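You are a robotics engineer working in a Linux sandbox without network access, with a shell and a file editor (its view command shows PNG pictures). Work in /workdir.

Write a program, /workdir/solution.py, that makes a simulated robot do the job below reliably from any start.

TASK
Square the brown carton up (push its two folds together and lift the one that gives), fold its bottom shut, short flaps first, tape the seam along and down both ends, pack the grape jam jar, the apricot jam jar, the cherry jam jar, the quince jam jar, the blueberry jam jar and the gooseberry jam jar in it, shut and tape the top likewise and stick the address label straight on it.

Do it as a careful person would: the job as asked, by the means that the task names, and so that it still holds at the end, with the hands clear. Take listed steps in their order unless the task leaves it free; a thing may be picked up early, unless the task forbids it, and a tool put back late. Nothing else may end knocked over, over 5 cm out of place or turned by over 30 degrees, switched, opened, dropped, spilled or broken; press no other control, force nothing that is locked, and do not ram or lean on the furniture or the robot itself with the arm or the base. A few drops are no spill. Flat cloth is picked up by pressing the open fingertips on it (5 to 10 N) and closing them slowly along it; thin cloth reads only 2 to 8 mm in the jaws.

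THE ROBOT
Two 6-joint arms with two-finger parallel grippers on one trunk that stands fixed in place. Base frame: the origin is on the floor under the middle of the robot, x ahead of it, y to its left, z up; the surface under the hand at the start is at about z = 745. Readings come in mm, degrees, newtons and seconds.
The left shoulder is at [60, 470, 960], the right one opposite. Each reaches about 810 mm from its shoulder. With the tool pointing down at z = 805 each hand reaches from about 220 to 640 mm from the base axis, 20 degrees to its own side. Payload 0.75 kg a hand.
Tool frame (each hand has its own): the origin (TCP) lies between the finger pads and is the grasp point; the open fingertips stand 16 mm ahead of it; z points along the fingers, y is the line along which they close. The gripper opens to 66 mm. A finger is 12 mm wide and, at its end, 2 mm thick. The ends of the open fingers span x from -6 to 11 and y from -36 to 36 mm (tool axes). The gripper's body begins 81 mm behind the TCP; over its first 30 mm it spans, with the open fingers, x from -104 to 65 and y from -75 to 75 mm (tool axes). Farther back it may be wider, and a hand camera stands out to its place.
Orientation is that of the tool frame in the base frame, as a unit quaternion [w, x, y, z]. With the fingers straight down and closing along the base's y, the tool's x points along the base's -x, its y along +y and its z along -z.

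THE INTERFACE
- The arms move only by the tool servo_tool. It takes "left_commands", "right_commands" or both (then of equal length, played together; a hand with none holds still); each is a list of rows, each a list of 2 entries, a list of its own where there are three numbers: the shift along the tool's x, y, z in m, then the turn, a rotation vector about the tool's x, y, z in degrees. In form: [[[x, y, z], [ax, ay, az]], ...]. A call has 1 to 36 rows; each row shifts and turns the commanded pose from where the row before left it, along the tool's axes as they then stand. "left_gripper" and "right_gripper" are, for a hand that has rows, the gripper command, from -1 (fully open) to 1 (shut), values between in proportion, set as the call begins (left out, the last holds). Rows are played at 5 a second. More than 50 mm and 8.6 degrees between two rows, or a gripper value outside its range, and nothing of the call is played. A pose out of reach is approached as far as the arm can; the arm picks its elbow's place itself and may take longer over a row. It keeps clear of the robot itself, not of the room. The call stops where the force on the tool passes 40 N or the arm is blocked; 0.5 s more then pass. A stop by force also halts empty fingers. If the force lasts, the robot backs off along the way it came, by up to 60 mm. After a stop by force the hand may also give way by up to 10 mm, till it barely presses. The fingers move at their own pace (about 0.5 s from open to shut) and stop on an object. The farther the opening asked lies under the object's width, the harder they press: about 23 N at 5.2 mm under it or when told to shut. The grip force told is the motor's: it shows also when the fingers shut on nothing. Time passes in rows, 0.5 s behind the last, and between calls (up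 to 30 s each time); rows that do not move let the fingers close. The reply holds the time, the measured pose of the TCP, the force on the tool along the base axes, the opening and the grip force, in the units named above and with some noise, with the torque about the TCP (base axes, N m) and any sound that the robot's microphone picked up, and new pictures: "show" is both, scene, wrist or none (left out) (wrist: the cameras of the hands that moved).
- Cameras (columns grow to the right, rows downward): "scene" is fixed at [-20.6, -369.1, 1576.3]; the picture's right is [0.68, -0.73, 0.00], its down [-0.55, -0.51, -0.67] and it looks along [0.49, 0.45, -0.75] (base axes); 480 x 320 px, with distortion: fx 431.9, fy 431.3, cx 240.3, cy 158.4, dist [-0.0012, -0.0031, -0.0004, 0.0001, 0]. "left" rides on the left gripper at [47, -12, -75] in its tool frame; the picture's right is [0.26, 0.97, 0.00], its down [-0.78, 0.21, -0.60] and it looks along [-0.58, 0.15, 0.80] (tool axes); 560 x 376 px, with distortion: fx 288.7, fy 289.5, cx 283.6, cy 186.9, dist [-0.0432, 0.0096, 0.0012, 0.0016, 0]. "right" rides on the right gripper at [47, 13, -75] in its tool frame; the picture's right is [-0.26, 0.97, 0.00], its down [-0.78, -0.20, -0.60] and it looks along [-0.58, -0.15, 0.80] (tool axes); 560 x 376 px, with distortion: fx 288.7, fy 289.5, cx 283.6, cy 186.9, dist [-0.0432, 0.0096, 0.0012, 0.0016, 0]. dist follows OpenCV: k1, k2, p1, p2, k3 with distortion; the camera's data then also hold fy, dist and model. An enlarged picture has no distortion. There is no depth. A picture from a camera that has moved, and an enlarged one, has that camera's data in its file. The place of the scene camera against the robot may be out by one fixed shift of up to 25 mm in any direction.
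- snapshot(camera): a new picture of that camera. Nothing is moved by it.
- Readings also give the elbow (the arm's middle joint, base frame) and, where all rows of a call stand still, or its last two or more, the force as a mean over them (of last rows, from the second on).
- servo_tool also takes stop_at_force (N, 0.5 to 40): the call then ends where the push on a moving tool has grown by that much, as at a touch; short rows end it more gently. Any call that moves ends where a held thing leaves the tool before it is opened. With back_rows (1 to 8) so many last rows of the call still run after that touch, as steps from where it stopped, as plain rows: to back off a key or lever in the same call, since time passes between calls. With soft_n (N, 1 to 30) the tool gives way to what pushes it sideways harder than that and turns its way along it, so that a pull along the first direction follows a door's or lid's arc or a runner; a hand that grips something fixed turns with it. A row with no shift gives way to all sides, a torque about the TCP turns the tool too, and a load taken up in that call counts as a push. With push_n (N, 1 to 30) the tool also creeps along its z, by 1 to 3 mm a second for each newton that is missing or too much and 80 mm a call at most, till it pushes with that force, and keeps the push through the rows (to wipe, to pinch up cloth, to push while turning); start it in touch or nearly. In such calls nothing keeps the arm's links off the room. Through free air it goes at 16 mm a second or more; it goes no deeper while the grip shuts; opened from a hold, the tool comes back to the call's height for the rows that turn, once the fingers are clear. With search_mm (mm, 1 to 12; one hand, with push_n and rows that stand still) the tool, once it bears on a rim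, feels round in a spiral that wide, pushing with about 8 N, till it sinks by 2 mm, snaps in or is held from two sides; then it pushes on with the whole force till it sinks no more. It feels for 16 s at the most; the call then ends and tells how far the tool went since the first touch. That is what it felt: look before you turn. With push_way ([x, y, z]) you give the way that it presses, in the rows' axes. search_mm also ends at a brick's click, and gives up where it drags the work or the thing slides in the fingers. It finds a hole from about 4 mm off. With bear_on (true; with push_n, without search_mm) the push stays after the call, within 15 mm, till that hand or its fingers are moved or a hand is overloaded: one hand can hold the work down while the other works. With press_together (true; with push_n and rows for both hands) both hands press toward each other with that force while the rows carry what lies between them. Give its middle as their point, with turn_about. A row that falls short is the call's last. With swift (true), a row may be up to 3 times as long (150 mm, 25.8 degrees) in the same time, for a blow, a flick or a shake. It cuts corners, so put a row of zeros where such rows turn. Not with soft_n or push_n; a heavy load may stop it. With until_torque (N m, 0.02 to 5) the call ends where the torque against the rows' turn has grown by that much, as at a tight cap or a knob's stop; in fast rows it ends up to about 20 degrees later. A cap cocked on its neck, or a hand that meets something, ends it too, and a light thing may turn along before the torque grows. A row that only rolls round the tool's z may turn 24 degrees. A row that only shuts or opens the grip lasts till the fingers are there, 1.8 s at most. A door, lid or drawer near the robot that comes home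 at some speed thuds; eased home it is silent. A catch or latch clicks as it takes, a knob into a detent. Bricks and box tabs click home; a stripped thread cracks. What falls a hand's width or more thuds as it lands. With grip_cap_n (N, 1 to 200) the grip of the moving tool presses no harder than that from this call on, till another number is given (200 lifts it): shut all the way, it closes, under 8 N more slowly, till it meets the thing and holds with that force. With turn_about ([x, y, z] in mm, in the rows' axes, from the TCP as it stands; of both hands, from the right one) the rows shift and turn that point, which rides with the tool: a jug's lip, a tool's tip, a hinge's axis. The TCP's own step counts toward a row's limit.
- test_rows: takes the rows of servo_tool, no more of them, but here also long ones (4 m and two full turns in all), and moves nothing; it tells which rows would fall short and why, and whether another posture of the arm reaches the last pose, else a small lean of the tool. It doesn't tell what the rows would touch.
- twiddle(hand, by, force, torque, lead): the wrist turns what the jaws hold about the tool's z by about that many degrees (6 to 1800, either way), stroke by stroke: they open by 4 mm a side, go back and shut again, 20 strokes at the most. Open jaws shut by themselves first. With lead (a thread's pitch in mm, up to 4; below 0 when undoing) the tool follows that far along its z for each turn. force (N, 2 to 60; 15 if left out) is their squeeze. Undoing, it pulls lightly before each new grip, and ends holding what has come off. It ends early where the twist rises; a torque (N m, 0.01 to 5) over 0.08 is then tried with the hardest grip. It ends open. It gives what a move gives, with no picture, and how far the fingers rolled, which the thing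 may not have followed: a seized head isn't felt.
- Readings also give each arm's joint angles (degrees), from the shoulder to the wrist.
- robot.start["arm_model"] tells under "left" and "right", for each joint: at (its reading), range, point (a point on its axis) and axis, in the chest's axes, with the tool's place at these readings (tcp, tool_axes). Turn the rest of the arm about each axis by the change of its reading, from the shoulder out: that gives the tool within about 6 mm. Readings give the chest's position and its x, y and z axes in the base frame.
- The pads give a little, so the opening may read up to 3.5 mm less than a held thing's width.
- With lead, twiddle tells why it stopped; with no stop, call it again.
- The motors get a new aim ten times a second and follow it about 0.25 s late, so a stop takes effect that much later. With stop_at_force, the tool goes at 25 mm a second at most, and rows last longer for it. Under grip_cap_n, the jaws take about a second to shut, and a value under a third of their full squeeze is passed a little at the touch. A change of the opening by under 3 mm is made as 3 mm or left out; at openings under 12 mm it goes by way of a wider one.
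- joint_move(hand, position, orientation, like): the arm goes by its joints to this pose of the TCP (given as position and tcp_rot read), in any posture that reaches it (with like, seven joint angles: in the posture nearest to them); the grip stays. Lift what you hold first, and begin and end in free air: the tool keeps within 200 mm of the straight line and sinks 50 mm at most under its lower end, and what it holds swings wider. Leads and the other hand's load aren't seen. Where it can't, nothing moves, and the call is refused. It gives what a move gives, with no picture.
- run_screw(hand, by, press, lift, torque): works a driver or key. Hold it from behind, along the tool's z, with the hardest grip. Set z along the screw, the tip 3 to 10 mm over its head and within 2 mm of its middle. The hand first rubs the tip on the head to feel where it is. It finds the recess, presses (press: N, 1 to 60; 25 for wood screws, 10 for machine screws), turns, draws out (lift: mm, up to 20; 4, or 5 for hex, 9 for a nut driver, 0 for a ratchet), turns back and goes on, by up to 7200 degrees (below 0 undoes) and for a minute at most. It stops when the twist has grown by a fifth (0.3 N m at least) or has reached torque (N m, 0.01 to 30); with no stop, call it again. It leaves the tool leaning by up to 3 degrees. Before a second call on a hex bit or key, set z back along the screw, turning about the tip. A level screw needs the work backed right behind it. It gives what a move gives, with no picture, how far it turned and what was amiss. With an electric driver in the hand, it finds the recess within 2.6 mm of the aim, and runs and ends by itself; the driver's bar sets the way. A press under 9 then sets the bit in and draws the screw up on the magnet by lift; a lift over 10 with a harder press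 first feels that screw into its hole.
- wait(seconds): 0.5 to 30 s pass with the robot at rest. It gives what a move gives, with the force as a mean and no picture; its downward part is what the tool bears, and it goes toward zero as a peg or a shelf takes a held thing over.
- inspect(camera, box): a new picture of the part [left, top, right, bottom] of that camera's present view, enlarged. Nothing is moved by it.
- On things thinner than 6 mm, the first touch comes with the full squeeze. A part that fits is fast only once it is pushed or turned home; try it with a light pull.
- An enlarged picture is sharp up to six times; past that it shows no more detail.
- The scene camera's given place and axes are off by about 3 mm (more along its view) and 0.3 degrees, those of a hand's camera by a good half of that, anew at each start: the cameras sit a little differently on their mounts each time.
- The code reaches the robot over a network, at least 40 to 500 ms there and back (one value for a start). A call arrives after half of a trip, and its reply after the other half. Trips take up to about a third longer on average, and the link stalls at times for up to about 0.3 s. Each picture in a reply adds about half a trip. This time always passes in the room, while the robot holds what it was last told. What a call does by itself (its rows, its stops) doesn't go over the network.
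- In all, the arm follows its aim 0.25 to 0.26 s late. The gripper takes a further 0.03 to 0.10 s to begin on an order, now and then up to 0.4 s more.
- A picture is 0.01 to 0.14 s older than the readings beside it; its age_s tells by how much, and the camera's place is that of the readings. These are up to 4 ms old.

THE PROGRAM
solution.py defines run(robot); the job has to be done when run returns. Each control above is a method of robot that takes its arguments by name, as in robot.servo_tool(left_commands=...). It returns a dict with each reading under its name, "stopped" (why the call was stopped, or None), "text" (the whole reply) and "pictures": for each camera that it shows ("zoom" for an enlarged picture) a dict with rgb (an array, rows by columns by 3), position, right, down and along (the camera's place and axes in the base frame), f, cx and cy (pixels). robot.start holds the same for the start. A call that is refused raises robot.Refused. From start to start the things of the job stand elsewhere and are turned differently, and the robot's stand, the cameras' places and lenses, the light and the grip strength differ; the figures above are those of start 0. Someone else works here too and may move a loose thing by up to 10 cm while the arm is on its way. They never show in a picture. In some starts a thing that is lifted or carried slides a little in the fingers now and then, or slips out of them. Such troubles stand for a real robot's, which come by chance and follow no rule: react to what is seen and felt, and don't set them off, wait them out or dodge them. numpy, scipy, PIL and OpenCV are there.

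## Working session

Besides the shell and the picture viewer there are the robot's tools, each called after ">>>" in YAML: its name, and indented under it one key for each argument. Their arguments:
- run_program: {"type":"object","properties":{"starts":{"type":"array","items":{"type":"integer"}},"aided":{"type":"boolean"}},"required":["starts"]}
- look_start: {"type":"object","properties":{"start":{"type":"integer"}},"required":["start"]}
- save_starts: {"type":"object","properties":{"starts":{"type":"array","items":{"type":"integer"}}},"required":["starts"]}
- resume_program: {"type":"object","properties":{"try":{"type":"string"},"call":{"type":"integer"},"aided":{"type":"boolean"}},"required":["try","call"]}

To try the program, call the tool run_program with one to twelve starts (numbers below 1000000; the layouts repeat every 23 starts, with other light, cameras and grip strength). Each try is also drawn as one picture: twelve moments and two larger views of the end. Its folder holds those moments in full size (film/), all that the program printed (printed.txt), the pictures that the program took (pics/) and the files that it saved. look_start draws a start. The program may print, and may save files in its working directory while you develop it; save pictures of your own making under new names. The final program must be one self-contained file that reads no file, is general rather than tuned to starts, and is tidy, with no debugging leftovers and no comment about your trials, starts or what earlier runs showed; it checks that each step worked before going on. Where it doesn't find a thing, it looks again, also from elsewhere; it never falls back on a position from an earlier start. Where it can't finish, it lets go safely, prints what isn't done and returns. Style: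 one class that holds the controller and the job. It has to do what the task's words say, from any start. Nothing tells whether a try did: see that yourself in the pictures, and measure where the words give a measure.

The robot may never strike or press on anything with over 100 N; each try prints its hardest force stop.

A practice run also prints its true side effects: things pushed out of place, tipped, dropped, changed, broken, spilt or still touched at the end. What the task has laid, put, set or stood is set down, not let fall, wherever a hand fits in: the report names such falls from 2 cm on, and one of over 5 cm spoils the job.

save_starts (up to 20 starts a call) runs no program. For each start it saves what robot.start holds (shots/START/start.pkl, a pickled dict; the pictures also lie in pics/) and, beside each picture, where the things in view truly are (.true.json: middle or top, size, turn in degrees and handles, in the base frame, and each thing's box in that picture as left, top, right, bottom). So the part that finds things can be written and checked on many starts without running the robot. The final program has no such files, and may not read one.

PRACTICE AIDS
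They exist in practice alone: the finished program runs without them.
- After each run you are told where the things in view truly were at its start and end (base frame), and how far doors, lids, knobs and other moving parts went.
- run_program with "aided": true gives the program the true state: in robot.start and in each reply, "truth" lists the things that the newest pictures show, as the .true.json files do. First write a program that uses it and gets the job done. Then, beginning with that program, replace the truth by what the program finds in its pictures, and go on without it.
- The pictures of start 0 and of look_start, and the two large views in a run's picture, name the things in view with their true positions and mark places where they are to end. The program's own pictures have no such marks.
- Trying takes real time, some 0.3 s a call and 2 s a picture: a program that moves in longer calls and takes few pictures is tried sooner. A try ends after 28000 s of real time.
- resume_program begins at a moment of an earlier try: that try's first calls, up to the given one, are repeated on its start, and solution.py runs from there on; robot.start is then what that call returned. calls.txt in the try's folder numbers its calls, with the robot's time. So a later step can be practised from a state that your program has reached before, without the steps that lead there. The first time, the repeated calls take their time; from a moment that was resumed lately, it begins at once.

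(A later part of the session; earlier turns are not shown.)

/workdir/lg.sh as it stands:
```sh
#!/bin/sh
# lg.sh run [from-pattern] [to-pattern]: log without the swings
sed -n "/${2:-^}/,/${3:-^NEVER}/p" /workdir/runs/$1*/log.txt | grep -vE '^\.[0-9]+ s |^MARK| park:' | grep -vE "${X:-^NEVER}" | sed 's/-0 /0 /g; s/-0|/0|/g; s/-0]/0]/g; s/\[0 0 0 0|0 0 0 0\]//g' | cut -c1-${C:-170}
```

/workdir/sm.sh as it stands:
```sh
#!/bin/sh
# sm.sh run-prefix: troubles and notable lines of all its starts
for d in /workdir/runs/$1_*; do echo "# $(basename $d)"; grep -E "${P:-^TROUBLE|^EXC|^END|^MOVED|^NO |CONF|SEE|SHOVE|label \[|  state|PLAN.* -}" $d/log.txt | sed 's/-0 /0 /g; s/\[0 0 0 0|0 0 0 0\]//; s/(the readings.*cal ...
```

>>> run_program:
  starts: [0,21,28,29]
  aided: true

```text
start 0: the program ran to its end; ended at 2135 s after 1183 calls; force stops 0; side effects: none; picture: runs/118_start0/film.png
truly, at the start (base frame, mm): brown carton middle [335.0, 33.0, 747.0], turned 10.0 degrees; grape jam jar middle [436.0, 412.0, 783.0], turned -159.0 degrees; brown carton inside top [342.0, -8.0, 818.0], turned 10.0 degrees; apricot jam jar middle [348.0, 392.0, 783.0], turned 179.0 degrees; cherry jam jar middle [455.0, 327.0, 783.0], turned -147.0 degrees; quince jam jar middle [368.0, 306.0, 783.0], turned -172.0 degrees; blueberry jam jar middle [475.0, 241.0, 783.0], turned -167.0 degrees; gooseberry jam jar middle [387.0, 221.0, 783.0], turned -155.0 degrees; address label middle [489.0, -284.0, 820.0], turned -91.0 degrees; brown carton left bottom flap middle [319.0, -51.0, 753.0], turned to 0.0 degrees (shut 90.0, open 0.0); brown carton left wall middle [305.0, 28.0, 753.0], turned to 2.0 degrees (shut 90.0, open 0.0); brown carton front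 bottom flap middle [350.0, -49.0, 747.0], turned to 0.0 degrees (shut 90.0, open 0.0); brown carton left top flap middle [291.0, 107.0, 753.0], turned to 0.0 degrees (shut 90.0, open 0.0); brown carton back bottom flap middle [487.0, -24.0, 756.0], turned to 0.0 degrees (shut 90.0, open 0.0); brown carton back wall middle [472.0, 59.0, 756.0], turned to 178.0 degrees (shut 90.0, open 0.0); brown carton front top flap middle [320.0, 116.0, 747.0], turned to 0.0 degrees (shut 90.0, open 0.0)
truly, at the end (base frame, mm): brown carton middle [286.0, -45.0, 795.0], turned 144.0 degrees; address label middle [301.0, -11.0, 845.0], turned -129.0 degrees; brown carton right top flap middle [275.0, 50.0, 839.0], turned to 89.9 degrees (shut 90.0, open 0.0); brown carton back top flap middle [352.0, 41.0, 843.0], turned to 90.2 degrees (shut 90.0, open 0.0); brown carton front top flap middle [307.0, -16.0, 843.0], turned to 90.2 degrees (shut 90.0, open 0.0); jam jar board middle [411.0, 317.0, 750.0], turned -167.0 degrees; brown carton right wall middle [247.0, 72.0, 795.0], turned to 91.3 degrees (shut 90.0, open 0.0); brown carton left top flap middle [384.0, -25.0, 839.0], turned to 89.9 degrees (shut 90.0, open 0.0); red tape gun middle [386.0, -459.0, 774.0], turned 9.0 degrees; brown carton back wall middle [373.0, 70.0, 795.0], turned to 88.7 degrees (shut 90.0, open 0.0); label feeder middle [515.0, -284.0, 782.0], turned -91.0 degrees; brown carton left wall middle [412.0, -46.0, 795.0], turned to 91.3 degrees (shut 90.0, open 0.0)
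truly, parts that move: brown carton left bottom flap turns from 90 (shut) to 0 (open) degrees: 0 at the start, -0.2 to 95.8 on the way, 89.7 at the end; brown carton left wall turns from 90 (shut) to 0 (open) degrees: 2 at the start, 2 to 135 on the way, 91.3 at the end; brown carton front bottom flap turns from 90 (shut) to 0 (open) degrees: 0 at the start, -2.1 to 90.3 on the way, 90 at the end; brown carton left top flap turns from 90 (shut) to 0 (open) degrees: 0 at the start, -52.6 to 93.1 on the way, 89.9 at the end; brown carton back bottom flap turns from 90 (shut) to 0 (open) degrees: 0 at the start, -10.4 to 90.3 on the way, 90 at the end; brown carton back wall turns from 90 (shut) to 0 (open) degrees: 178 at the start, 45 to 178 on the way, 88.7 at the end; brown carton front top flap turns from 90 (shut) to 0 (open) degrees: 0 at the start, 0 to 90.3 on the way, 90.2 at the end; brown carton back top flap turns from 90 (shut) to 0 (open) degrees: 0 at the start, -22.8 to 90.3 on the way, 90.2 at the end
Trouble: the hands have no room round the flat carton
Trouble: the hands have no room round the flat carton
Trouble: the tape doesn't hold the flaps
Trouble: the grape isn't where it was
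Trouble: stopped in row 8 (right hand): the held thing left the tool; the commanded pose is now the measured one
The parcel is done.

start 21: the program ran to its end; ended at 596 s after 267 calls; force stops 0; side effects: none; picture: runs/118_start21/film.png
truly, at the start (base frame, mm): brown carton middle [394.0, -53.0, 747.0], turned 3.0 degrees; grape jam jar middle [380.0, 233.0, 783.0], turned -81.0 degrees; brown carton inside top [397.0, -95.0, 818.0], turned 3.0 degrees; apricot jam jar middle [381.0, 143.0, 783.0], turned -103.0 degrees; cherry jam jar middle [468.0, 234.0, 783.0], turned -69.0 degrees; quince jam jar middle [469.0, 145.0, 783.0], turned -94.0 degrees; blueberry jam jar middle [556.0, 236.0, 783.0], turned -89.0 degrees; gooseberry jam jar middle [557.0, 146.0, 783.0], turned -77.0 degrees; address label middle [468.0, -266.0, 820.0], turned -96.0 degrees; brown carton left wall middle [364.0, -54.0, 753.0], turned to 2.0 degrees (shut 90.0, open 0.0); brown carton left top flap middle [360.0, 25.0, 753.0], turned to 0.0 degrees (shut 90.0, open 0.0); brown carton left bottom flap middle [369.0, -134.0, 753.0], turned to 0.0 degrees (shut 90.0, open 0.0); brown carton front top flap middle [390.0, 31.0, 747.0], turned to 0.0 degrees (shut 90.0, open 0.0); brown carton front bottom flap middle [399.0, -137.0, 747.0], turned to 0.0 degrees (shut 90.0, open 0.0); brown carton back wall middle [534.0, -45.0, 756.0], turned to 178.0 degrees (shut 90.0, open 0.0); brown carton back top flap middle [530.0, 39.0, 756.0], turned to 0.0 degrees (shut 90.0, open 0.0)
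truly, at the end (base frame, mm): brown carton middle [377.0, -9.0, 880.0], turned 77.0 degrees; grape jam jar middle [384.0, 252.0, 783.0], turned -80.0 degrees; brown carton inside top [297.0, 4.0, 899.0], turned 77.0 degrees; apricot jam jar middle [386.0, 142.0, 783.0], turned -111.0 degrees; cherry jam jar middle [468.0, 235.0, 783.0], turned -69.0 degrees; quince jam jar middle [469.0, 145.0, 783.0], turned -94.0 degrees; blueberry jam jar middle [556.0, 236.0, 783.0], turned -89.0 degrees; gooseberry jam jar middle [557.0, 146.0, 783.0], turned -77.0 degrees; address label middle [468.0, -266.0, 820.0], turned -96.0 degrees; brown carton right bottom flap middle [341.0, 137.0, 978.0], turned to -0.9 degrees (shut 90.0, open 0.0); brown carton back bottom flap middle [283.0, 103.0, 956.0], turned to 1.0 degrees (shut 90.0, open 0.0); brown carton right wall middle [366.0, 149.0, 904.0], turned to 41.8 degrees (shut 90.0, open 0.0); brown carton back wall middle [310.0, 117.0, 878.0], turned to 138.2 degrees (shut 90.0, open 0.0); brown carton left bottom flap middle [295.0, -54.0, 929.0], turned to 1.3 degrees (shut 90.0, open 0.0); brown carton front bottom flap middle [349.0, -23.0, 958.0], turned to 0.1 degrees (shut 90.0, open 0.0); brown carton right top flap middle [394.0, 163.0, 830.0], turned to -3.1 degrees (shut 90.0, open 0.0)
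truly, parts that move: brown carton left wall turns from 90 (shut) to 0 (open) degrees: 2 at the start, 2 to 44.5 on the way, 41.8 at the end; brown carton left top flap turns from 90 (shut) to 0 (open) degrees: 0 at the start, -3.2 to 1.3 on the way, -3.1 at the end; brown carton left bottom flap turns from 90 (shut) to 0 (open) degrees: 0 at the start, 0 to 1.6 on the way, 1.3 at the end; brown carton front top flap turns from 90 (shut) to 0 (open) degrees: 0 at the start, -1 to 3.8 on the way, 1.1 at the end; brown carton front bottom flap turns from 90 (shut) to 0 (open) degrees: 0 at the start, 0 to 0.4 on the way, 0.1 at the end; brown carton back wall turns from 90 (shut) to 0 (open) degrees: 178 at the start, 96.7 to 178 on the way, 138.2 at the end; brown carton back top flap turns from 90 (shut) to 0 (open) degrees: 0 at the start, 0 to 26.7 on the way, 7.1 at the end; brown carton right top flap turns from 90 (shut) to 0 (open) degrees: -0 at the start, -4 to -0 on the way, -3.1 at the end
Trouble: the flat carton won't slide into place
Trouble: the carton isn't where it was
Trouble: the hands have no room round the flat carton
Trouble: the hands have no room round the flat carton
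Trouble: the hands have no room round the flat carton
Not done: squaring the carton up; shutting and taping its bottom; turning it over; packing the grape jam jar; packing the apricot jam jar; packing the cherry jam jar; packing the quince jam jar; packing the blueberry jam jar; packing the gooseberry jam jar; shutting and taping its top; sticking the label on

start 28: the program ran to its end; ended at 336 s after 126 calls; force stops 5, the hardest at 46 N; side effects: none; picture: runs/118_start28/film.png
truly, at the start (base frame, mm): grape jam jar middle [245.0, 241.0, 783.0], turned -63.0 degrees; brown carton inside top [295.0, -125.0, 818.0], turned -3.0 degrees; apricot jam jar middle [274.0, 156.0, 783.0], turned -85.0 degrees; cherry jam jar middle [329.0, 269.0, 783.0], turned -51.0 degrees; quince jam jar middle [358.0, 184.0, 783.0], turned -76.0 degrees; blueberry jam jar middle [412.0, 298.0, 783.0], turned -71.0 degrees; gooseberry jam jar middle [441.0, 212.0, 783.0], turned -59.0 degrees; address label middle [411.0, -287.0, 820.0], turned -122.0 degrees; brown carton left wall middle [268.0, -82.0, 753.0], turned to 2.0 degrees (shut 90.0, open 0.0); brown carton left top flap middle [272.0, -2.0, 753.0], turned to 0.0 degrees (shut 90.0, open 0.0); brown carton front top flap middle [303.0, 0.0, 747.0], turned to 0.0 degrees (shut 90.0, open 0.0); brown carton left bottom flap middle [263.0, -161.0, 753.0], turned to 0.0 degrees (shut 90.0, open 0.0); brown carton front bottom flap middle [293.0, -167.0, 747.0], turned to 0.0 degrees (shut 90.0, open 0.0); brown carton back wall middle [437.0, -92.0, 756.0], turned to 178.0 degrees (shut 90.0, open 0.0); brown carton back top flap middle [442.0, -8.0, 756.0], turned to 0.0 degrees (shut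 90.0, open 0.0); brown carton back bottom flap middle [432.0, -175.0, 756.0], turned to 0.0 degrees (shut 90.0, open 0.0)
truly, at the end (base frame, mm): grape jam jar middle [245.0, 241.0, 783.0], turned -63.0 degrees; brown carton inside top [295.0, -125.0, 818.0], turned -3.0 degrees; apricot jam jar middle [274.0, 156.0, 783.0], turned -85.0 degrees; cherry jam jar middle [329.0, 269.0, 783.0], turned -51.0 degrees; quince jam jar middle [358.0, 184.0, 783.0], turned -76.0 degrees; blueberry jam jar middle [412.0, 298.0, 783.0], turned -71.0 degrees; gooseberry jam jar middle [441.0, 212.0, 783.0], turned -59.0 degrees; address label middle [411.0, -287.0, 820.0], turned -122.0 degrees; label feeder middle [433.0, -301.0, 782.0], turned -122.0 degrees; jam jar board middle [343.0, 227.0, 750.0], turned -71.0 degrees; brown carton left bottom flap middle [263.0, -161.0, 753.0], turned to 0.0 degrees (shut 90.0, open 0.0); brown carton front bottom flap middle [293.0, -167.0, 747.0], turned to 0.0 degrees (shut 90.0, open 0.0); red tape gun middle [347.0, -492.0, 774.0], turned -1.0 degrees; brown carton back bottom flap middle [432.0, -175.0, 756.0], turned to 0.0 degrees (shut 90.0, open 0.0); brown carton left wall middle [268.0, -82.0, 753.0], turned to 2.0 degrees (shut 90.0, open 0.0); brown carton back wall middle [437.0, -92.0, 756.0], turned to 178.0 degrees (shut 90.0, open 0.0)
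truly, parts that move: brown carton left wall turns from 90 (shut) to 0 (open) degrees: 2 at the start, 2 to 2 on the way, 2 at the end; brown carton left top flap turns from 90 (shut) to 0 (open) degrees: 0 at the start, 0 to 0 on the way, 0 at the end; brown carton front top flap turns from 90 (shut) to 0 (open) degrees: 0 at the start, 0 to 0 on the way, 0 at the end; brown carton left bottom flap turns from 90 (shut) to 0 (open) degrees: 0 at the start, 0 to 0 on the way, 0 at the end; brown carton front bottom flap turns from 90 (shut) to 0 (open) degrees: 0 at the start, 0 to 0 on the way, 0 at the end; brown carton back wall turns from 90 (shut) to 0 (open) degrees: 178 at the start, 178 to 178 on the way, 178 at the end; brown carton back top flap turns from 90 (shut) to 0 (open) degrees: 0 at the start, 0 to 0 on the way, 0 at the end; brown carton back bottom flap turns from 90 (shut) to 0 (open) degrees: 0 at the start, 0 to 0 on the way, 0 at the end
Trouble: stopped in row 7 (right hand): the force on the tool passed its limit at 46 N (the readings are from after the stop); the commanded pose is now the measured one
Trouble: stopped in row 7 (right hand): the force on the tool passed its limit at 44 N (the readings are from after the stop); the commanded pose is now the measured one
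Trouble: stopped in row 7 (right hand): the force on the tool passed its limit at 45 N (the readings are from after the stop); the commanded pose is now the measured one
Trouble: stopped in row 7 (right hand): the force on the tool passed its limit at 46 N (the readings are from after the stop); the commanded pose is now the measured one
Trouble: stopped in row 7 (right hand): the force on the tool passed its limit at 45 N (the readings are from after the stop); the commanded pose is now the measured one
Not done: squaring the carton up; shutting and taping its bottom; turning it over; packing the grape jam jar; packing the apricot jam jar; packing the cherry jam jar; packing the quince jam jar; packing the blueberry jam jar; packing the gooseberry jam jar; shutting and taping its top; sticking the label on

start 29: the program ran to its end; ended at 1158 s after 534 calls; force stops 1, the hardest at 40 N; side effects: jam tape gun is still touched; jam carton left bottom is still touched; jam carton back bottom is still touched; picture: runs/118_start29/film.png
truly, at the start (base frame, mm): brown carton middle [362.0, 123.0, 747.0], turned -70.0 degrees; grape jam jar middle [487.0, 352.0, 783.0], turned 67.0 degrees; brown carton inside top [323.0, 109.0, 818.0], turned -70.0 degrees; apricot jam jar middle [533.0, 429.0, 783.0], turned 45.0 degrees; cherry jam jar middle [411.0, 397.0, 783.0], turned 79.0 degrees; quince jam jar middle [457.0, 474.0, 783.0], turned 54.0 degrees; blueberry jam jar middle [336.0, 442.0, 783.0], turned 59.0 degrees; gooseberry jam jar middle [382.0, 519.0, 783.0], turned 71.0 degrees; address label middle [466.0, -175.0, 820.0], turned -91.0 degrees; brown carton front bottom flap middle [283.0, 95.0, 747.0], turned to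 0.0 degrees (shut 90.0, open 0.0); brown carton back bottom flap middle [330.0, -37.0, 756.0], turned to 0.0 degrees (shut 90.0, open 0.0); brown carton left bottom flap middle [277.0, 125.0, 753.0], turned to 0.0 degrees (shut 90.0, open 0.0); brown carton back wall middle [409.0, -9.0, 756.0], turned to 178.0 degrees (shut 90.0, open 0.0); brown carton left wall middle [352.0, 152.0, 753.0], turned to 2.0 degrees (shut 90.0, open 0.0); jam jar board middle [434.0, 435.0, 750.0], turned 59.0 degrees; brown carton front top flap middle [441.0, 151.0, 747.0], turned to 0.0 degrees (shut 90.0, open 0.0)
truly, at the end (base frame, mm): grape jam jar middle [487.0, 352.0, 783.0], turned 67.0 degrees; apricot jam jar middle [533.0, 429.0, 783.0], turned 45.0 degrees; cherry jam jar middle [411.0, 397.0, 783.0], turned 79.0 degrees; quince jam jar middle [457.0, 474.0, 783.0], turned 54.0 degrees; blueberry jam jar middle [336.0, 442.0, 783.0], turned 59.0 degrees; gooseberry jam jar middle [382.0, 519.0, 783.0], turned 71.0 degrees; address label middle [466.0, -175.0, 820.0], turned -91.0 degrees; brown carton back bottom flap middle [343.0, 61.0, 947.0], turned to 5.0 degrees (shut 90.0, open 0.0); brown carton left bottom flap middle [249.0, 32.0, 925.0], turned to 57.5 degrees (shut 90.0, open 0.0); red tape gun middle [394.0, -324.0, 872.0], turned 0.0 degrees; brown carton back wall middle [346.0, 66.0, 864.0], turned to 90.0 degrees (shut 90.0, open 0.0); brown carton right bottom flap middle [379.0, -32.0, 927.0], turned to 54.8 degrees (shut 90.0, open 0.0); brown carton front bottom flap middle [281.0, -66.0, 944.0], turned to -1.4 degrees (shut 90.0, open 0.0); brown carton left wall middle [223.0, 46.0, 862.0], turned to 90.0 degrees (shut 90.0, open 0.0); brown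 carton right wall middle [406.0, -43.0, 862.0], turned to 90.0 degrees (shut 90.0, open 0.0); brown carton back top flap middle [347.0, 69.0, 780.0], turned to -2.2 degrees (shut 90.0, open 0.0)
truly, parts that move: brown carton front bottom flap turns from 90 (shut) to 0 (open) degrees: 0 at the start, -12.1 to 3.1 on the way, -1.4 at the end; brown carton back bottom flap turns from 90 (shut) to 0 (open) degrees: 0 at the start, -10.9 to 13.2 on the way, 5 at the end; brown carton left bottom flap turns from 90 (shut) to 0 (open) degrees: 0 at the start, -1.6 to 86.2 on the way, 57.5 at the end; brown carton back wall turns from 90 (shut) to 0 (open) degrees: 178 at the start, 45 to 178 on the way, 90 at the end; brown carton left wall turns from 90 (shut) to 0 (open) degrees: 2 at the start, 2 to 135 on the way, 90 at the end; brown carton front top flap turns from 90 (shut) to 0 (open) degrees: 0 at the start, 0 to 1.1 on the way, 1 at the end; brown carton left top flap turns from 90 (shut) to 0 (open) degrees: 0 at the start, -4.8 to 1.4 on the way, -1.3 at the end; brown carton back top flap turns from 90 (shut) to 0 (open) degrees: 0 at the start, -2.2 to 2.1 on the way, -2.2 at the end
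Trouble: not to be seen: apricot
Trouble: stopped in row 6 (right hand): the force on the tool passed its limit at 40 N (the readings are from after the stop); the commanded pose is now the measured one
Trouble: the jaws missed the flap
Trouble: the carton isn't where it was
Trouble: the right hand can't reach its place
Trouble: the right hand can't reach its place
EXC shutting and taping its bottom KeyError('enough')
```

```bash
cd /workdir && N=22 ./sm.sh 118
```

```text
# 118_start0
TROUBLE open_up:1455/lay_out:1387/slide:1432/way_to_slide:1428 the hands have no room round the flat carton call 51
  state 404 46 y10.3 r90 k2.1  z6 p0
TROUBLE open_up:1455/lay_out:1387/slide:1432/way_to_slide:1428 the hands have no room round the flat carton call 67
  state 404 46 y10.3 r90 k2.1  z6 p0
  CONF 373 45 y4.2 r90 k1.6  0.49/42 err 1 -2 -1 0 -1 0 0 0 0
TROUBLE wrapped:2326/close_end:1889 the tape doesn't hold the flaps call 597
  state 328 14 y-31.3 r0 k91.6 [90 90 90 90|0 3 3 2] z119 p0
SHOVE [ 6.1 -2.5  0.  -3.8] (1, -20) 40
  CONF 329 12 y-32.1 r0 k92.1 [74 86 75 84|0 3 3 1] 0.44/219 err 1 -1 -1 0 0 -17 -4 -15 -6
  CONF 332 14 y-35.7 r0 k92.2 [74 86 75 84|0 3 3 1] 0.66/213 err 1 -4 -1 0 1 -17 -4 -15 -6
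  CONF 380 26 y-61.4 r90 k86.8 [-4 2 3 1|90 90 90 90] 0.71/229 err 2 -6 0 0 -2 -5 2 3 2
  PLAN left spread_flaps -7 [3, -30, 1]
MOVED grape [436.0, 413.0, 783.0] [409.0, 399.0, 783.0] -159.0 -161.0 call 701
  SEE pack grape 442 409 809 0.20/23 err 33 10 -3
TROUBLE wrapped:2326/pack:2011/confirm_thing:1343/check_place:1329 the grape isn't where it was call 701
  state 328 13 y-34.8 r0 k88.4 [1 -25 -8 -25|90 89 90 90] z50 p0
  SEE find grape 416 394 806 0.81/24 err 7 -5 -5
  SEE find apricot 351 390 812 0.48/24 err 3 -2 0
TROUBLE go:1148/glide:1036/play:982/check:951  8 (right hand): the held thing left the tool call 959
  state 331 12 y-35.4 r0 k88.6 [84 89 84 89|90 90 90 90] z50 p0
  label [ -0. -25.] -18 0.13 true [ 300. -144.   25.] yaw 35 tilt 0 [819.0, 821.0]
  label [ -9. -35.] -4 0.94 true [-11. -33.  50.] yaw -3 tilt 0 [845.0, 845.0]
# 118_start21
  CONF 379 -26 y-4.4 r90 k8.1  0.75/58 err 11 2 1 0 6 0 0 0 0
  CONF 376 -27 y-4.3 r90 k7.4  0.74/61 err 10 2 1 0 5 0 0 0 0
TROUBLE wrapped:2326/set_up:1592/open_up:1455/lay_out:1388 the flat carton won't slide into place call 156
  state 362 -30 y-5.6 r90 k2.1  z6 p0
  CONF 369 -30 y-2.9 r90 k1.7  0.83/86 err 8 0 3 0 0 0 0 0 0
  CONF 371 -31 y-3.1 r90 k1.0  0.83/46 err 6 4 1 0 -1 0 0 0 0
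  CONF 344 -36 y-6.6 r90 k38.0 [-3 -2 0 3|-3 -1 6 -4] 0.72/228 err 7 2 1 0 0 -3 -2 -1 2
MOVED grape [380.0, 233.0, 783.0] [384.0, 252.0, 783.0] -81.0 -80.0 call 210
  CONF 337 23 y86.8 r0 k13.4 [-1 1 -9 -2|0 0 0 0] 0.35/103 err -6 -31 10 17 -29 -1 2 0 -3
TROUBLE set_up:1597/square_up:1537/confirm:1337/check_place:1329 the carton isn't where it was call 230
  state 343 54 y77.2 r-17 k41.9 [0 -1 0 1|1 -3 0 -3] z134 p14
TROUBLE open_up:1455/lay_out:1387/slide:1432/way_to_slide:1428 the hands have no room round the flat carton call 240
  state 344 54 y77.3 r-17 k41.8 [0 -1 1 1|1 -3 3 -5] z134 p14
TROUBLE open_up:1455/lay_out:1387/slide:1432/way_to_slide:1428 the hands have no room round the flat carton call 250
  state 344 54 y77.3 r-17 k41.8 [0 -1 1 1|2 -3 4 -6] z134 p14
TROUBLE open_up:1455/lay_out:1387/slide:1432/way_to_slide:1428 the hands have no room round the flat carton call 260
  state 344 54 y77.3 r-17 k41.8 [0 -1 1 1|2 -3 4 -6] z134 p14
END t596 calls 267 real 1001 cpu 282
# 118_start28
TROUBLE slide:1446/move_both:999/play:982/check:951  7 (right hand): the force on the tool passed its limit at 46 N call 51
  state 367 -88 y-3.4 r90 k2.0  z7 p0
TROUBLE slide:1446/move_both:999/play:982/check:951  7 (right hand): the force on the tool passed its limit at 44 N call 68
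  state 367 -88 y-3.4 r90 k2.0  z7 p0
TROUBLE slide:1446/move_both:999/play:982/check:951  7 (right hand): the force on the tool passed its limit at 45 N call 85
  state 367 -88 y-3.4 r90 k2.0  z7 p0
TROUBLE slide:1446/move_both:999/play:982/check:951  7 (right hand): the force on the tool passed its limit at 46 N call 102
  state 367 -88 y-3.4 r90 k2.0  z7 p0
TROUBLE slide:1446/move_both:999/play:982/check:951  7 (right hand): the force on the tool passed its limit at 45 N call 119
  state 367 -88 y-3.4 r90 k2.0  z7 p0
END t336 calls 126 real 555 cpu 156
# 118_start29
TROUBLE wrapped:2326/find_things:2296/find_things:1282/sight_all:1262 not to be seen: apricot call 42
  state 385 57 y-70.6 r90 k2.0  z6 p-0
SHOVE [ -29.4 -102.5    0.     3.1] (1, -20) 3
  CONF 369 116 y-38.8 r0 k92.3 [-1 4 40 1|1 0 0 5] 0.42/168 err -23 53 0 -1 53 1 4 40 2
TROUBLE clasp:1554/move_both:999/play:982/check:951  6 (right hand): the force on the tool passed its limit at 40 N call 204
  state 388 52 y-32.1 r0 k40.4 [-1 5 -2 1|0 0 0 -1] z119 p-0
  CONF 371 83 y-32.2 r0 k79.1 [3 1 25 17|3 0 0 4] 0.43/267 err -17 32 0 0 38 4 -3 27 16
TROUBLE set_up:1597/square_up:1533/turn_to:1524/carry:1505 the jaws missed the flap call 226
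  state 388 49 y-32.1 r0 k40.9 [-1 4 -1 1|2 0 0 4] z119 p0
SHOVE [ -41.2 -100.5    0.     1.4] (1, -40) 36
  CONF 365 100 y-27.3 r0 k93.5 [1 -6 34 4|1 -1 0 4] 0.44/225 err -30 45 4 0 55 2 -16 41 1
TROUBLE shove:1577/clasp:1550/confirm:1337/check_place:1329 the carton isn't where it was call 283
  state 395 55 y-31.4 r0 k38.9 [-1 10 -6 3|1 0 0 -2] z119 p-0
  CONF 432 107 y140.9 r0 k77.7 [30 2 1 -5|0 4 1 -2] 0.62/282 err -11 41 1 0 41 31 1 2 -8
TROUBLE take_gun:1780/go:1145 the right hand can't reach its place call 512
  state 315 2 y-26.0 r2 k90.1 [-1 55 5 57|0 0 -2 0] z117 p-0
TROUBLE take_gun:1780/go:1145 the right hand can't reach its place call 533
  state 314 2 y-26.0 r2 k90.0 [-1 55 5 58|0 0 -2 0] z117 p0
EXC persist:2142/wrapped:2326/close_end:1895/tape_end:1898/persist:2145/note_trouble:2289 KeyError('enough')
```

```bash
cd /workdir && tail -qn1 runs/118_*/log.txt | cut -c1-100; ls -l --time-style=full-iso runs/118_*/log.txt runs/118_*/solution.py | awk '{print $7,$9}'; X='^\.[0-9]|^\.see' C=130 ./lg.sh 118_start29 "== 1" | head -70
```

```text
END t2133 calls 1180 real 3411 cpu 246
END t596 calls 267 real 1001 cpu 282
END t336 calls 126 real 555 cpu 156
EXC persist:2142/wrapped:2326/close_end:1895/tape_end:1898/persist:2145/note_trouble:2289 KeyError('
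02:34:25.746073178 runs/118_start0/log.txt
01:37:33.865203710 runs/118_start0/solution.py
01:54:15.869985099 runs/118_start21/log.txt
01:37:33.926536786 runs/118_start21/solution.py
01:46:49.469968783 runs/118_start28/log.txt
01:37:33.866618700 runs/118_start28/solution.py
02:04:03.738006585 runs/118_start29/log.txt
01:37:33.887280149 runs/118_start29/solution.py
== 1 squaring the carton up
GOAL [367.4  49.8   5. ] 14
WAY 96 22 [([374.0, 53.0, 9.0], (90, 32, -2))]
.conf 389 53 y-70.6 r90 k2.0  0.87/99
  BOX 360 48 y4.7 r90 k2.9  0.81/238 err 0 -4 -1 0 1 0 0 0 0
.conf 364 49 y4.1 r90 k2.3  0.84/89
table -1.3
landed 3.3
.conf 365 52 y4.0 r90 k3.0  0.84/38
.state 357 55 y5.7 r90 k12.7  z19 p-0
.state 350 59 y4.8 r90 k27.7  z37 p0
.state 281 51 y5.0 r92 k95.8 [2 0 0 0|0 0 2 0] z75 p-0
  BOX 344 51 y4.7 r90 k39.5 [-2 -1 -2 -2|-1 1 0 1] 0.79/272 err 3 -4 0 0 0 0 0 -3 0
.conf 344 51 y4.6 r90 k38.8 [1 2 -3 -2|-1 1 1 1] 0.81/194
.state 377 48 y74.4 r171 k128.3 [-2 -1 -2 -2|1 0 0 -1] z127 p1
  BOX 388 45 y78.0 r0 k49.6 [0 0 1 -1|-1 2 1 0] 0.87/419 err 3 -3 -1 0 -1 0 0 0 0
TURN left [388.3  44.6  69.9] [35, 2, 0, 0, 0, 1] 54
.conf 389 45 y78.0 r0 k49.8 [0 3 0 -2|-1 2 0 0] 0.84/334
.state 383 48 y70.5 r-6 k50.3 [0 0 -1 -1|-1 2 1 0] z125 p0
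  BOX 394 52 y77.7 r0 k49.4 [0 0 -1 -1|0 3 1 -1] 0.86/396 err 3 -3 -1 0 -1 0 0 0 0
.conf 394 56 y78.8 r0 k49.8 [0 1 1 -3|0 2 1 -1] 0.75/255
.state 388 55 y137.7 r0 k26.3 [0 0 -1 -1|0 3 1 -1] z119 p-0
  BOX 364 113 y141.4 r0 k89.1 [34 6 0 0|0 5 0 0] 0.42/845 err -21 51 -1 0 51 34 6 1 1
SHOVE [ -29.4 -102.5    0.     3.1] (1, -20) 3
  CONF 369 116 y-38.8 r0 k92.3 [-1 4 40 1|1 0 0 5] 0.42/168 err -23 53 0 -1 53 1 4 40 2
TROUBLE clasp:1554/move_both:999/play:982/check:951 stopped in row 6 (right hand): the force on the tool passed its limit at 40 N 
  state 388 52 y-32.1 r0 k40.4 [-1 5 -2 1|0 0 0 -1] z119 p-0
  BOX 368 89 y-32.3 r0 k82.7 [0 0 29 15|2 0 0 4] 0.44/884 err -20 38 0 0 41 2 -5 31 14
TURN left [367.8  89.2  57.5] [35, 2, 0, 0, 0, 1] 54
  CONF 371 83 y-32.2 r0 k79.1 [3 1 25 17|3 0 0 4] 0.43/267 err -17 32 0 0 38 4 -3 27 16
TROUBLE set_up:1597/square_up:1533/turn_to:1524/carry:1505 the jaws missed the flap call 226
  state 388 49 y-32.1 r0 k40.9 [-1 4 -1 1|2 0 0 4] z119 p0
  BOX 391 47 y-32.7 r0 k42.6 [1 5 2 4|1 -1 4 1] 0.89/330 err 3 -3 -1 0 2 2 2 3 3
TURN left [ 391.    46.6 -107.4] [35, 0, 0, 0, 0, 1] 43
.conf 392 46 y-32.1 r0 k41.8 [-1 5 2 3|1 -1 4 0] 0.88/250
.state 387 53 y-106.7 r7 k41.6 [-1 4 -1 1|1 -1 4 1] z125 p-0
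  BOX 399 56 y-98.3 r0 k41.4 [-1 5 -1 1|1 -2 5 0] 0.85/422 err 2 -4 -1 0 -1 0 1 -1 -0
.conf 401 56 y-98.6 r0 k42.8 [-1 5 0 2|1 -1 5 0] 0.80/214
.state 404 56 y-38.3 r0 k29.3 [-1 3 -1 1|1 -2 5 -1] z119 p0
  BOX 376 110 y-36.9 r0 k91.4 [0 -6 32 4|1 0 0 4] 0.41/856 err -26 52 -1 0 54 1 -9 33 3
SHOVE [ -41.2 -100.5    0.     1.4] (1, -40) 36
  CONF 365 100 y-27.3 r0 k93.5 [1 -6 34 4|1 -1 0 4] 0.44/225 err -30 45 4 0 55 2 -16 41 1
TROUBLE shove:1577/clasp:1550/confirm:1337/check_place:1329 the carton isn't where it was call 283
  state 395 55 y-31.4 r0 k38.9 [-1 10 -6 3|1 0 0 -2] z119 p-0
  BOX 427 60 y-59.1 r0 k41.5 [0 7 -2 1|3 1 0 -1] 0.85/706 err 2 -6 -1 0 0 2 4 -1 -0
TURN left [ 426.5   60.1 -106.9] [35, 0, 0, 0, 0, 1] 52
.conf 428 60 y-58.9 r0 k41.0 [0 7 -2 1|1 0 0 -1] 0.75/313
.state 423 67 y-106.2 r7 k42.3 [-1 4 -1 1|1 1 0 -1] z125 p-0
  BOX 434 68 y-97.3 r0 k42.5 [0 7 -1 4|1 1 0 -1] 0.81/361 err 2 -8 0 0 -1 1 3 1 3
.conf 437 72 y-97.9 r0 k43.6 [0 5 -1 2|2 1 0 -1] 0.79/217
.state 445 66 y-43.3 r-1 k27.0 [-1 3 -1 1|1 1 0 -1] z120 p0
  BOX 433 105 y139.9 r0 k75.9 [30 1 1 -3|0 4 2 -3] 0.45/806 err -9 39 0 0 39 32 0 2 -5
TURN left [433.2 105.4  59.9] [35, 2, 0, 0, 0, -1] 36
  CONF 432 107 y140.9 r0 k77.7 [30 2 1 -5|0 4 1 -2] 0.62/282 err -11 41 1 0 41 31 1 2 -8
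.state 394 94 y60.3 r-7 k41.6 [-1 1 -1 3|0 4 0 -3] z126 p1
  BOX 410 93 y68.5 r0 k44.2 [2 5 -2 5|0 5 -1 -1] 0.88/349 err 6 -7 -1 0 1 4 4 0 2
.conf 410 95 y69.1 r0 k42.9 [1 2 -2 2|0 5 -1 -1] 0.81/206
.state 416 97 y36.1 r0 k135.0 [-1 1 -1 3|0 -1 -1 -1] z119 p0
  BOX 411 94 y44.4 r0 k100.0 [-3 10 1 3|1 4 2 -4] 0.88/364 err 4 -1 0 0 1 -1 9 2 -0
TURN left [335.   10.  -35.5] [35, 2, 0, 0, 0, 1] 54
.conf 412 92 y44.1 r0 k101.3 [-1 9 -1 0|2 3 1 -3] 0.88/288
.state 322 26 y-35.0 r-5 k90.0 [-1 1 -2 3|1 4 2 -4] z125 p0
  BOX 325 18 y-35.7 r0 k91.1 [0 3 -1 2|1 2 1 -2] 0.90/356 err 5 -4 -1 0 1 1 2 1 -1
TURN left [335.   10.  -35.5] [35, 2, 0, 0, 0, 1] 50
.conf 324 18 y-35.2 r0 k90.9 [1 2 -2 4|2 1 1 -2] 0.86/256
.state 330 18 y-35.1 r-5 k89.6 [-1 1 -2 3|1 2 1 -2] z126 p-0
  BOX 332 12 y-35.4 r0 k90.4 [0 2 -2 3|2 1 0 -1] 0.90/361 err 3 -5 -1 0 1 1 1 -1 -0
== 2 shutting and taping its bottom
  BOX 333 12 y-35.8 r0 k90.4 [-1 3 -2 2|2 2 1 -2] 0.89/356 err 4 -5 -1 0 1 0 1 0 -1
ROLL ('right', -15, -10, 1) 1
```

```bash
cd /workdir && X='^\.[0-9]|^\.see|roller' C=125 ./lg.sh 118_start29 "== 2" | head -32; echo; X='^\.[0-9]|^\.see|roller|^\.state|^\.conf' C=125 ./lg.sh 118_start0 "== 1" "== 4" | head -70
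```

```text
== 2 shutting and taping its bottom
  BOX 333 12 y-35.8 r0 k90.4 [-1 3 -2 2|2 2 1 -2] 0.89/356 err 4 -5 -1 0 1 0 1 0 -1
ROLL ('right', -15, -10, 1) 1
.conf 332 13 y-36.0 r0 k90.9 [-2 4 -1 2|2 2 1 -1] 0.87/274
.state 330 14 y-35.0 r0 k89.8 [-1 45 -2 3|2 -1 1 -2] z119 p0
  BOX 334 12 y-35.3 r0 k90.4 [-5 23 1 3|0 1 2 -1] 0.88/387 err 4 -3 -1 0 1 -4 2 2 1
ROLL ('right', 15, 10, -1) 7
.conf 334 14 y-35.5 r0 k90.5 [-5 24 1 2|0 1 3 0] 0.87/207
.state 334 15 y-32.6 r0 k88.8 [-1 22 -2 46|0 1 1 -1] z119 p-0
  BOX 337 13 y-33.8 r0 k89.4 [-2 23 1 24|0 0 3 0] 0.88/403 err 4 -2 -1 0 1 0 1 2 2
.conf 338 14 y-33.1 r0 k87.5 [-2 22 1 22|0 0 3 0] 0.86/170
  BOX 326 22 y-35.3 r0 k88.7 [-3 55 -1 53|0 0 3 0] 0.89/378 err 4 -2 -1 0 1 -1 0 1 -1
.conf 324 23 y-33.5 r0 k85.9 [-2 56 0 55|0 0 3 0] 0.86/133
.state 321 26 y-34.4 r0 k87.6 [-1 93 -1 54|0 0 3 0] z119 p0
.state 316 17 y-33.9 r2 k87.1 [0 95 11 62|0 0 3 0] z120 p0
.state 308 0 y-32.8 r6 k87.0 [0 94 12 63|0 0 1 -4] z121 p0
.state 310 0 y-31.6 r5 k87.0 [0 94 13 64|0 0 3 -5] z120 p-0
.state 311 0 y-29.8 r3 k87.1 [0 94 13 65|0 3 3 0] z119 p-0
.state 314 15 y-25.0 r7 k90.5 [-3 55 -2 54|0 1 3 0] z125 p0
.state 318 7 y-24.8 r2 k89.7 [-7 55 5 57|0 3 3 0] z117 p0
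  BOX 320 6 y-27.2 r0 k90.7 [90 90 90 90|0 0 3 0] 0.58/270 err 5 3 -1 -2 1 91 35 85 33
TROUBLE take_gun:1780/go:1145 the right hand can't reach its place call 512
  state 315 2 y-26.0 r2 k90.1 [-1 55 5 57|0 0 -2 0] z117 p-0
  seat [46.7 -7.6 36.5] 0.45 true [47. -0. -6.] 36.5
TROUBLE take_gun:1780/go:1145 the right hand can't reach its place call 533
  state 314 2 y-26.0 r2 k90.0 [-1 55 5 58|0 0 -2 0] z117 p0
EXC persist:2142/wrapped:2326/close_end:1895/tape_end:1898/persist:2145/note_trouble:2289 KeyError('enough')

== 1 squaring the carton up
GOAL [367.4  39.8   5. ] 8
TROUBLE open_up:1455/lay_out:1387/slide:1432/way_to_slide:1428 the hands have no room round the flat carton call 51
  state 404 46 y10.3 r90 k2.1  z6 p0
  BOX 404 44 y-169.9 r90 k3.6  0.48/441 err 0 -2 0 0 -174 0 0 0 0
GOAL [367.4  39.8   5. ] 8
TROUBLE open_up:1455/lay_out:1387/slide:1432/way_to_slide:1428 the hands have no room round the flat carton call 67
  state 404 46 y10.3 r90 k2.1  z6 p0
  BOX 403 43 y-169.8 r90 k3.7  0.48/435 err 0 -3 0 0 -174 0 0 0 0
GOAL [367.4  39.8   5. ] 8
WAY 173 8 [([361.0, 43.0, 2.0], (90, 66, 66))]
  BOX 368 41 y7.2 r90 k4.0  0.49/443 err -2 -1 1 0 2 0 0 0 0
table -1.0
landed 3.5
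  CONF 373 45 y4.2 r90 k1.6  0.49/42 err 1 -2 -1 0 -1 0 0 0 0
  BOX 353 40 y5.2 r90 k36.4 [-9 -10 2 2|-1 -1 1 1] 0.53/586 err 1 -2 0 0 -3 -9 0 2 2
  BOX 380 -17 y73.6 r0 k51.5 [0 -4 -1 1|-1 1 1 1] 0.79/434 err 0 -4 -1 0 -1 0 -2 0 1
  BOX 496 -38 y126.0 r0 k53.1 [1 -3 1 7|1 1 1 1] 0.80/649 err 0 -5 -1 0 -1 1 -2 2 6
TURN left [496.2 -38.4  68.5] [35, 2, 40, 15, 0, -1] 22
  BOX 503 -34 y73.0 r0 k56.1 [7 4 -1 4|2 1 2 1] 0.74/288 err 1 -5 -1 0 2 7 5 1 3
  BOX 502 -34 y58.4 r0 k96.8 [6 3 0 4|2 1 0 0] 0.83/245 err 1 -5 -1 0 -1 6 5 1 3
TURN right [335.   10.  144.5] [35, 2, -40, -15, 0, 1] 50
  BOX 347 -2 y143.5 r0 k89.8 [1 0 0 0|2 1 1 1] 0.83/399 err 1 -3 0 0 1 1 1 2 -1
TURN left [335.   10.  144.5] [35, 0, 0, 0, 0, -1] 17
  BOX 334 8 y144.8 r0 k89.8 [-2 -1 1 1|2 0 2 2] 0.86/385 err 1 -4 0 0 2 0 1 3 -0
== 2 shutting and taping its bottom
  BOX 335 8 y144.3 r0 k89.8 [-1 -2 1 2|1 -1 1 2] 0.87/391 err 2 -4 -1 0 2 0 -1 2 1
ROLL ('right', 0, -10, 1) 1
  BOX 332 2 y-32.6 r0 k87.7 [0 25 -1 -2|2 2 1 -1] 0.81/407 err 2 -4 -1 0 2 2 4 0 -1
ROLL ('right', 0, 10, -1) 2
  BOX 333 6 y-29.5 r0 k85.7 [3 25 -2 22|2 3 0 0] 0.80/421 err 1 -4 0 0 1 5 4 0 1
  BOX 323 10 y-31.0 r0 k88.9 [2 56 -6 52|3 3 0 0] 0.79/411 err 1 -4 0 0 2 4 1 -5 -1
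  BOX 325 5 y-33.2 r0 k92.8 [90 90 90 90|3 3 0 0] 0.83/184 err 2 -3 0 0 1 0 0 0 0
  seat [47.2 -7.8 35.8] 0.30 true [48.  3. -5.] 36.4
heard ripripriprip, rip, rip, ripriprip, ripsnap
  seat [46.8 -7.5 36.9] 0.33 true [46.  4. -6.] 35.9
  seat [47.1 -4.  38.8] 0.48 true [43. -2. -4.] 38.4
  BOX 323 10 y-32.9 r0 k92.9 [73 86 55 87|1 3 3 2] 0.69/476 err 0 -1 -1 0 1 -17 -4 -36 -3
  BOX 332 6 y-32.3 r0 k92.8 [90 90 90 90|1 3 3 2] 0.82/182 err 2 -3 0 0 1 0 0 0 0
  seat [47.2 -6.  37.1] 0.34 true [48.  3. -3.] 37.1
heard ripripriprip, rip, rip, ripripriprip, snap
  seat [47.3 -8.7 35.2] 0.21 true [48.  5. -4.] 36.6
  seat [46.4 -5.8 37.1] 0.49 true [44. -2. -7.] 36.6
  BOX 328 11 y-32.2 r0 k92.9 [74 86 55 87|0 3 3 2] 0.68/467 err 0 -1 -1 0 1 -16 -4 -35 -3
  BOX 332 9 y-31.9 r0 k92.6 [90 90 90 90|0 3 3 2] 0.82/181 err 3 -4 0 0 1 0 0 0 0
  seat [46.4 -5.7 37.4] 0.33 true [50.  3. -2.] 37.5
heard ripripriprip, rip, rip, ripripriprip, snap
  seat [47.2 -8.9 34.9] 0.20 true [49.  5. -3.] 37.2
  seat [46.5 -5.5 37.7] 0.51 true [44. -2. -6.] 36.6
  BOX 328 13 y-31.7 r0 k92.9 [74 86 55 87|0 3 3 2] 0.66/471 err 0 0 0 0 1 -16 -4 -35 -3
TROUBLE wrapped:2326/close_end:1889 the tape doesn't hold the flaps call 597
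  state 328 14 y-31.3 r0 k91.6 [90 90 90 90|0 3 3 2] z119 p0
  BOX 329 13 y-31.8 r0 k94.0 [-23 85 56 83|0 3 3 1] 0.68/508 err 1 -1 0 0 2 -113 -5 -35 -7
  BOX 329 12 y-31.7 r0 k93.7 [74 86 75 84|0 3 3 1] 0.73/479 err 1 -1 0 0 2 -17 -4 -15 -6
  tape 1.0 [np.float64(1.0), np.float64(1.0)]
== 3 turning it over
SHOVE [ 6.1 -2.5  0.  -3.8] (1, -20) 40
  CONF 329 12 y-32.1 r0 k92.1 [74 86 75 84|0 3 3 1] 0.44/219 err 1 -1 -1 0 0 -17 -4 -15 -6
  BOX 331 15 y-34.8 r0 k93.2 [74 86 75 84|0 3 3 1] 0.65/491 err 0 -3 0 0 2 -17 -4 -15 -6
righting ('left', -15, 30, 1) 21
TIP (380, 25, -60) 21
  CONF 332 14 y-35.7 r0 k92.2 [74 86 75 84|0 3 3 1] 0.66/213 err 1 -4 -1 0 1 -17 -4 -15 -6
  BOX 381 27 y-61.8 r90 k86.6 [-3 0 3 -1|90 90 90 90] 0.67/424 err 3 -4 -1 0 -2 0 0 3 -0
righting ('left', -15, 30, 1) 25
  CONF 380 26 y-61.4 r90 k86.8 [-4 2 3 1|90 90 90 90] 0.71/229 err 2 -6 0 0 -2 -5 2 3 2
  BOX 331 11 y-36.6 r0 k88.9 [3 -2 -13 0|90 89 90 90] 0.84/405 err 0 -2 -1 0 0 1 -2 -5 1
== 4 packing the grape jam jar
== 10 shutting and taping its top
  BOX 331 9 y-36.4 r0 k88.3 [4 -25 -9 -27|90 89 90 90] 0.83/464 err 0 -4 -1 0 0 2 0 -1 -2
ROLL ('right', 0, 0, 1) 3
```

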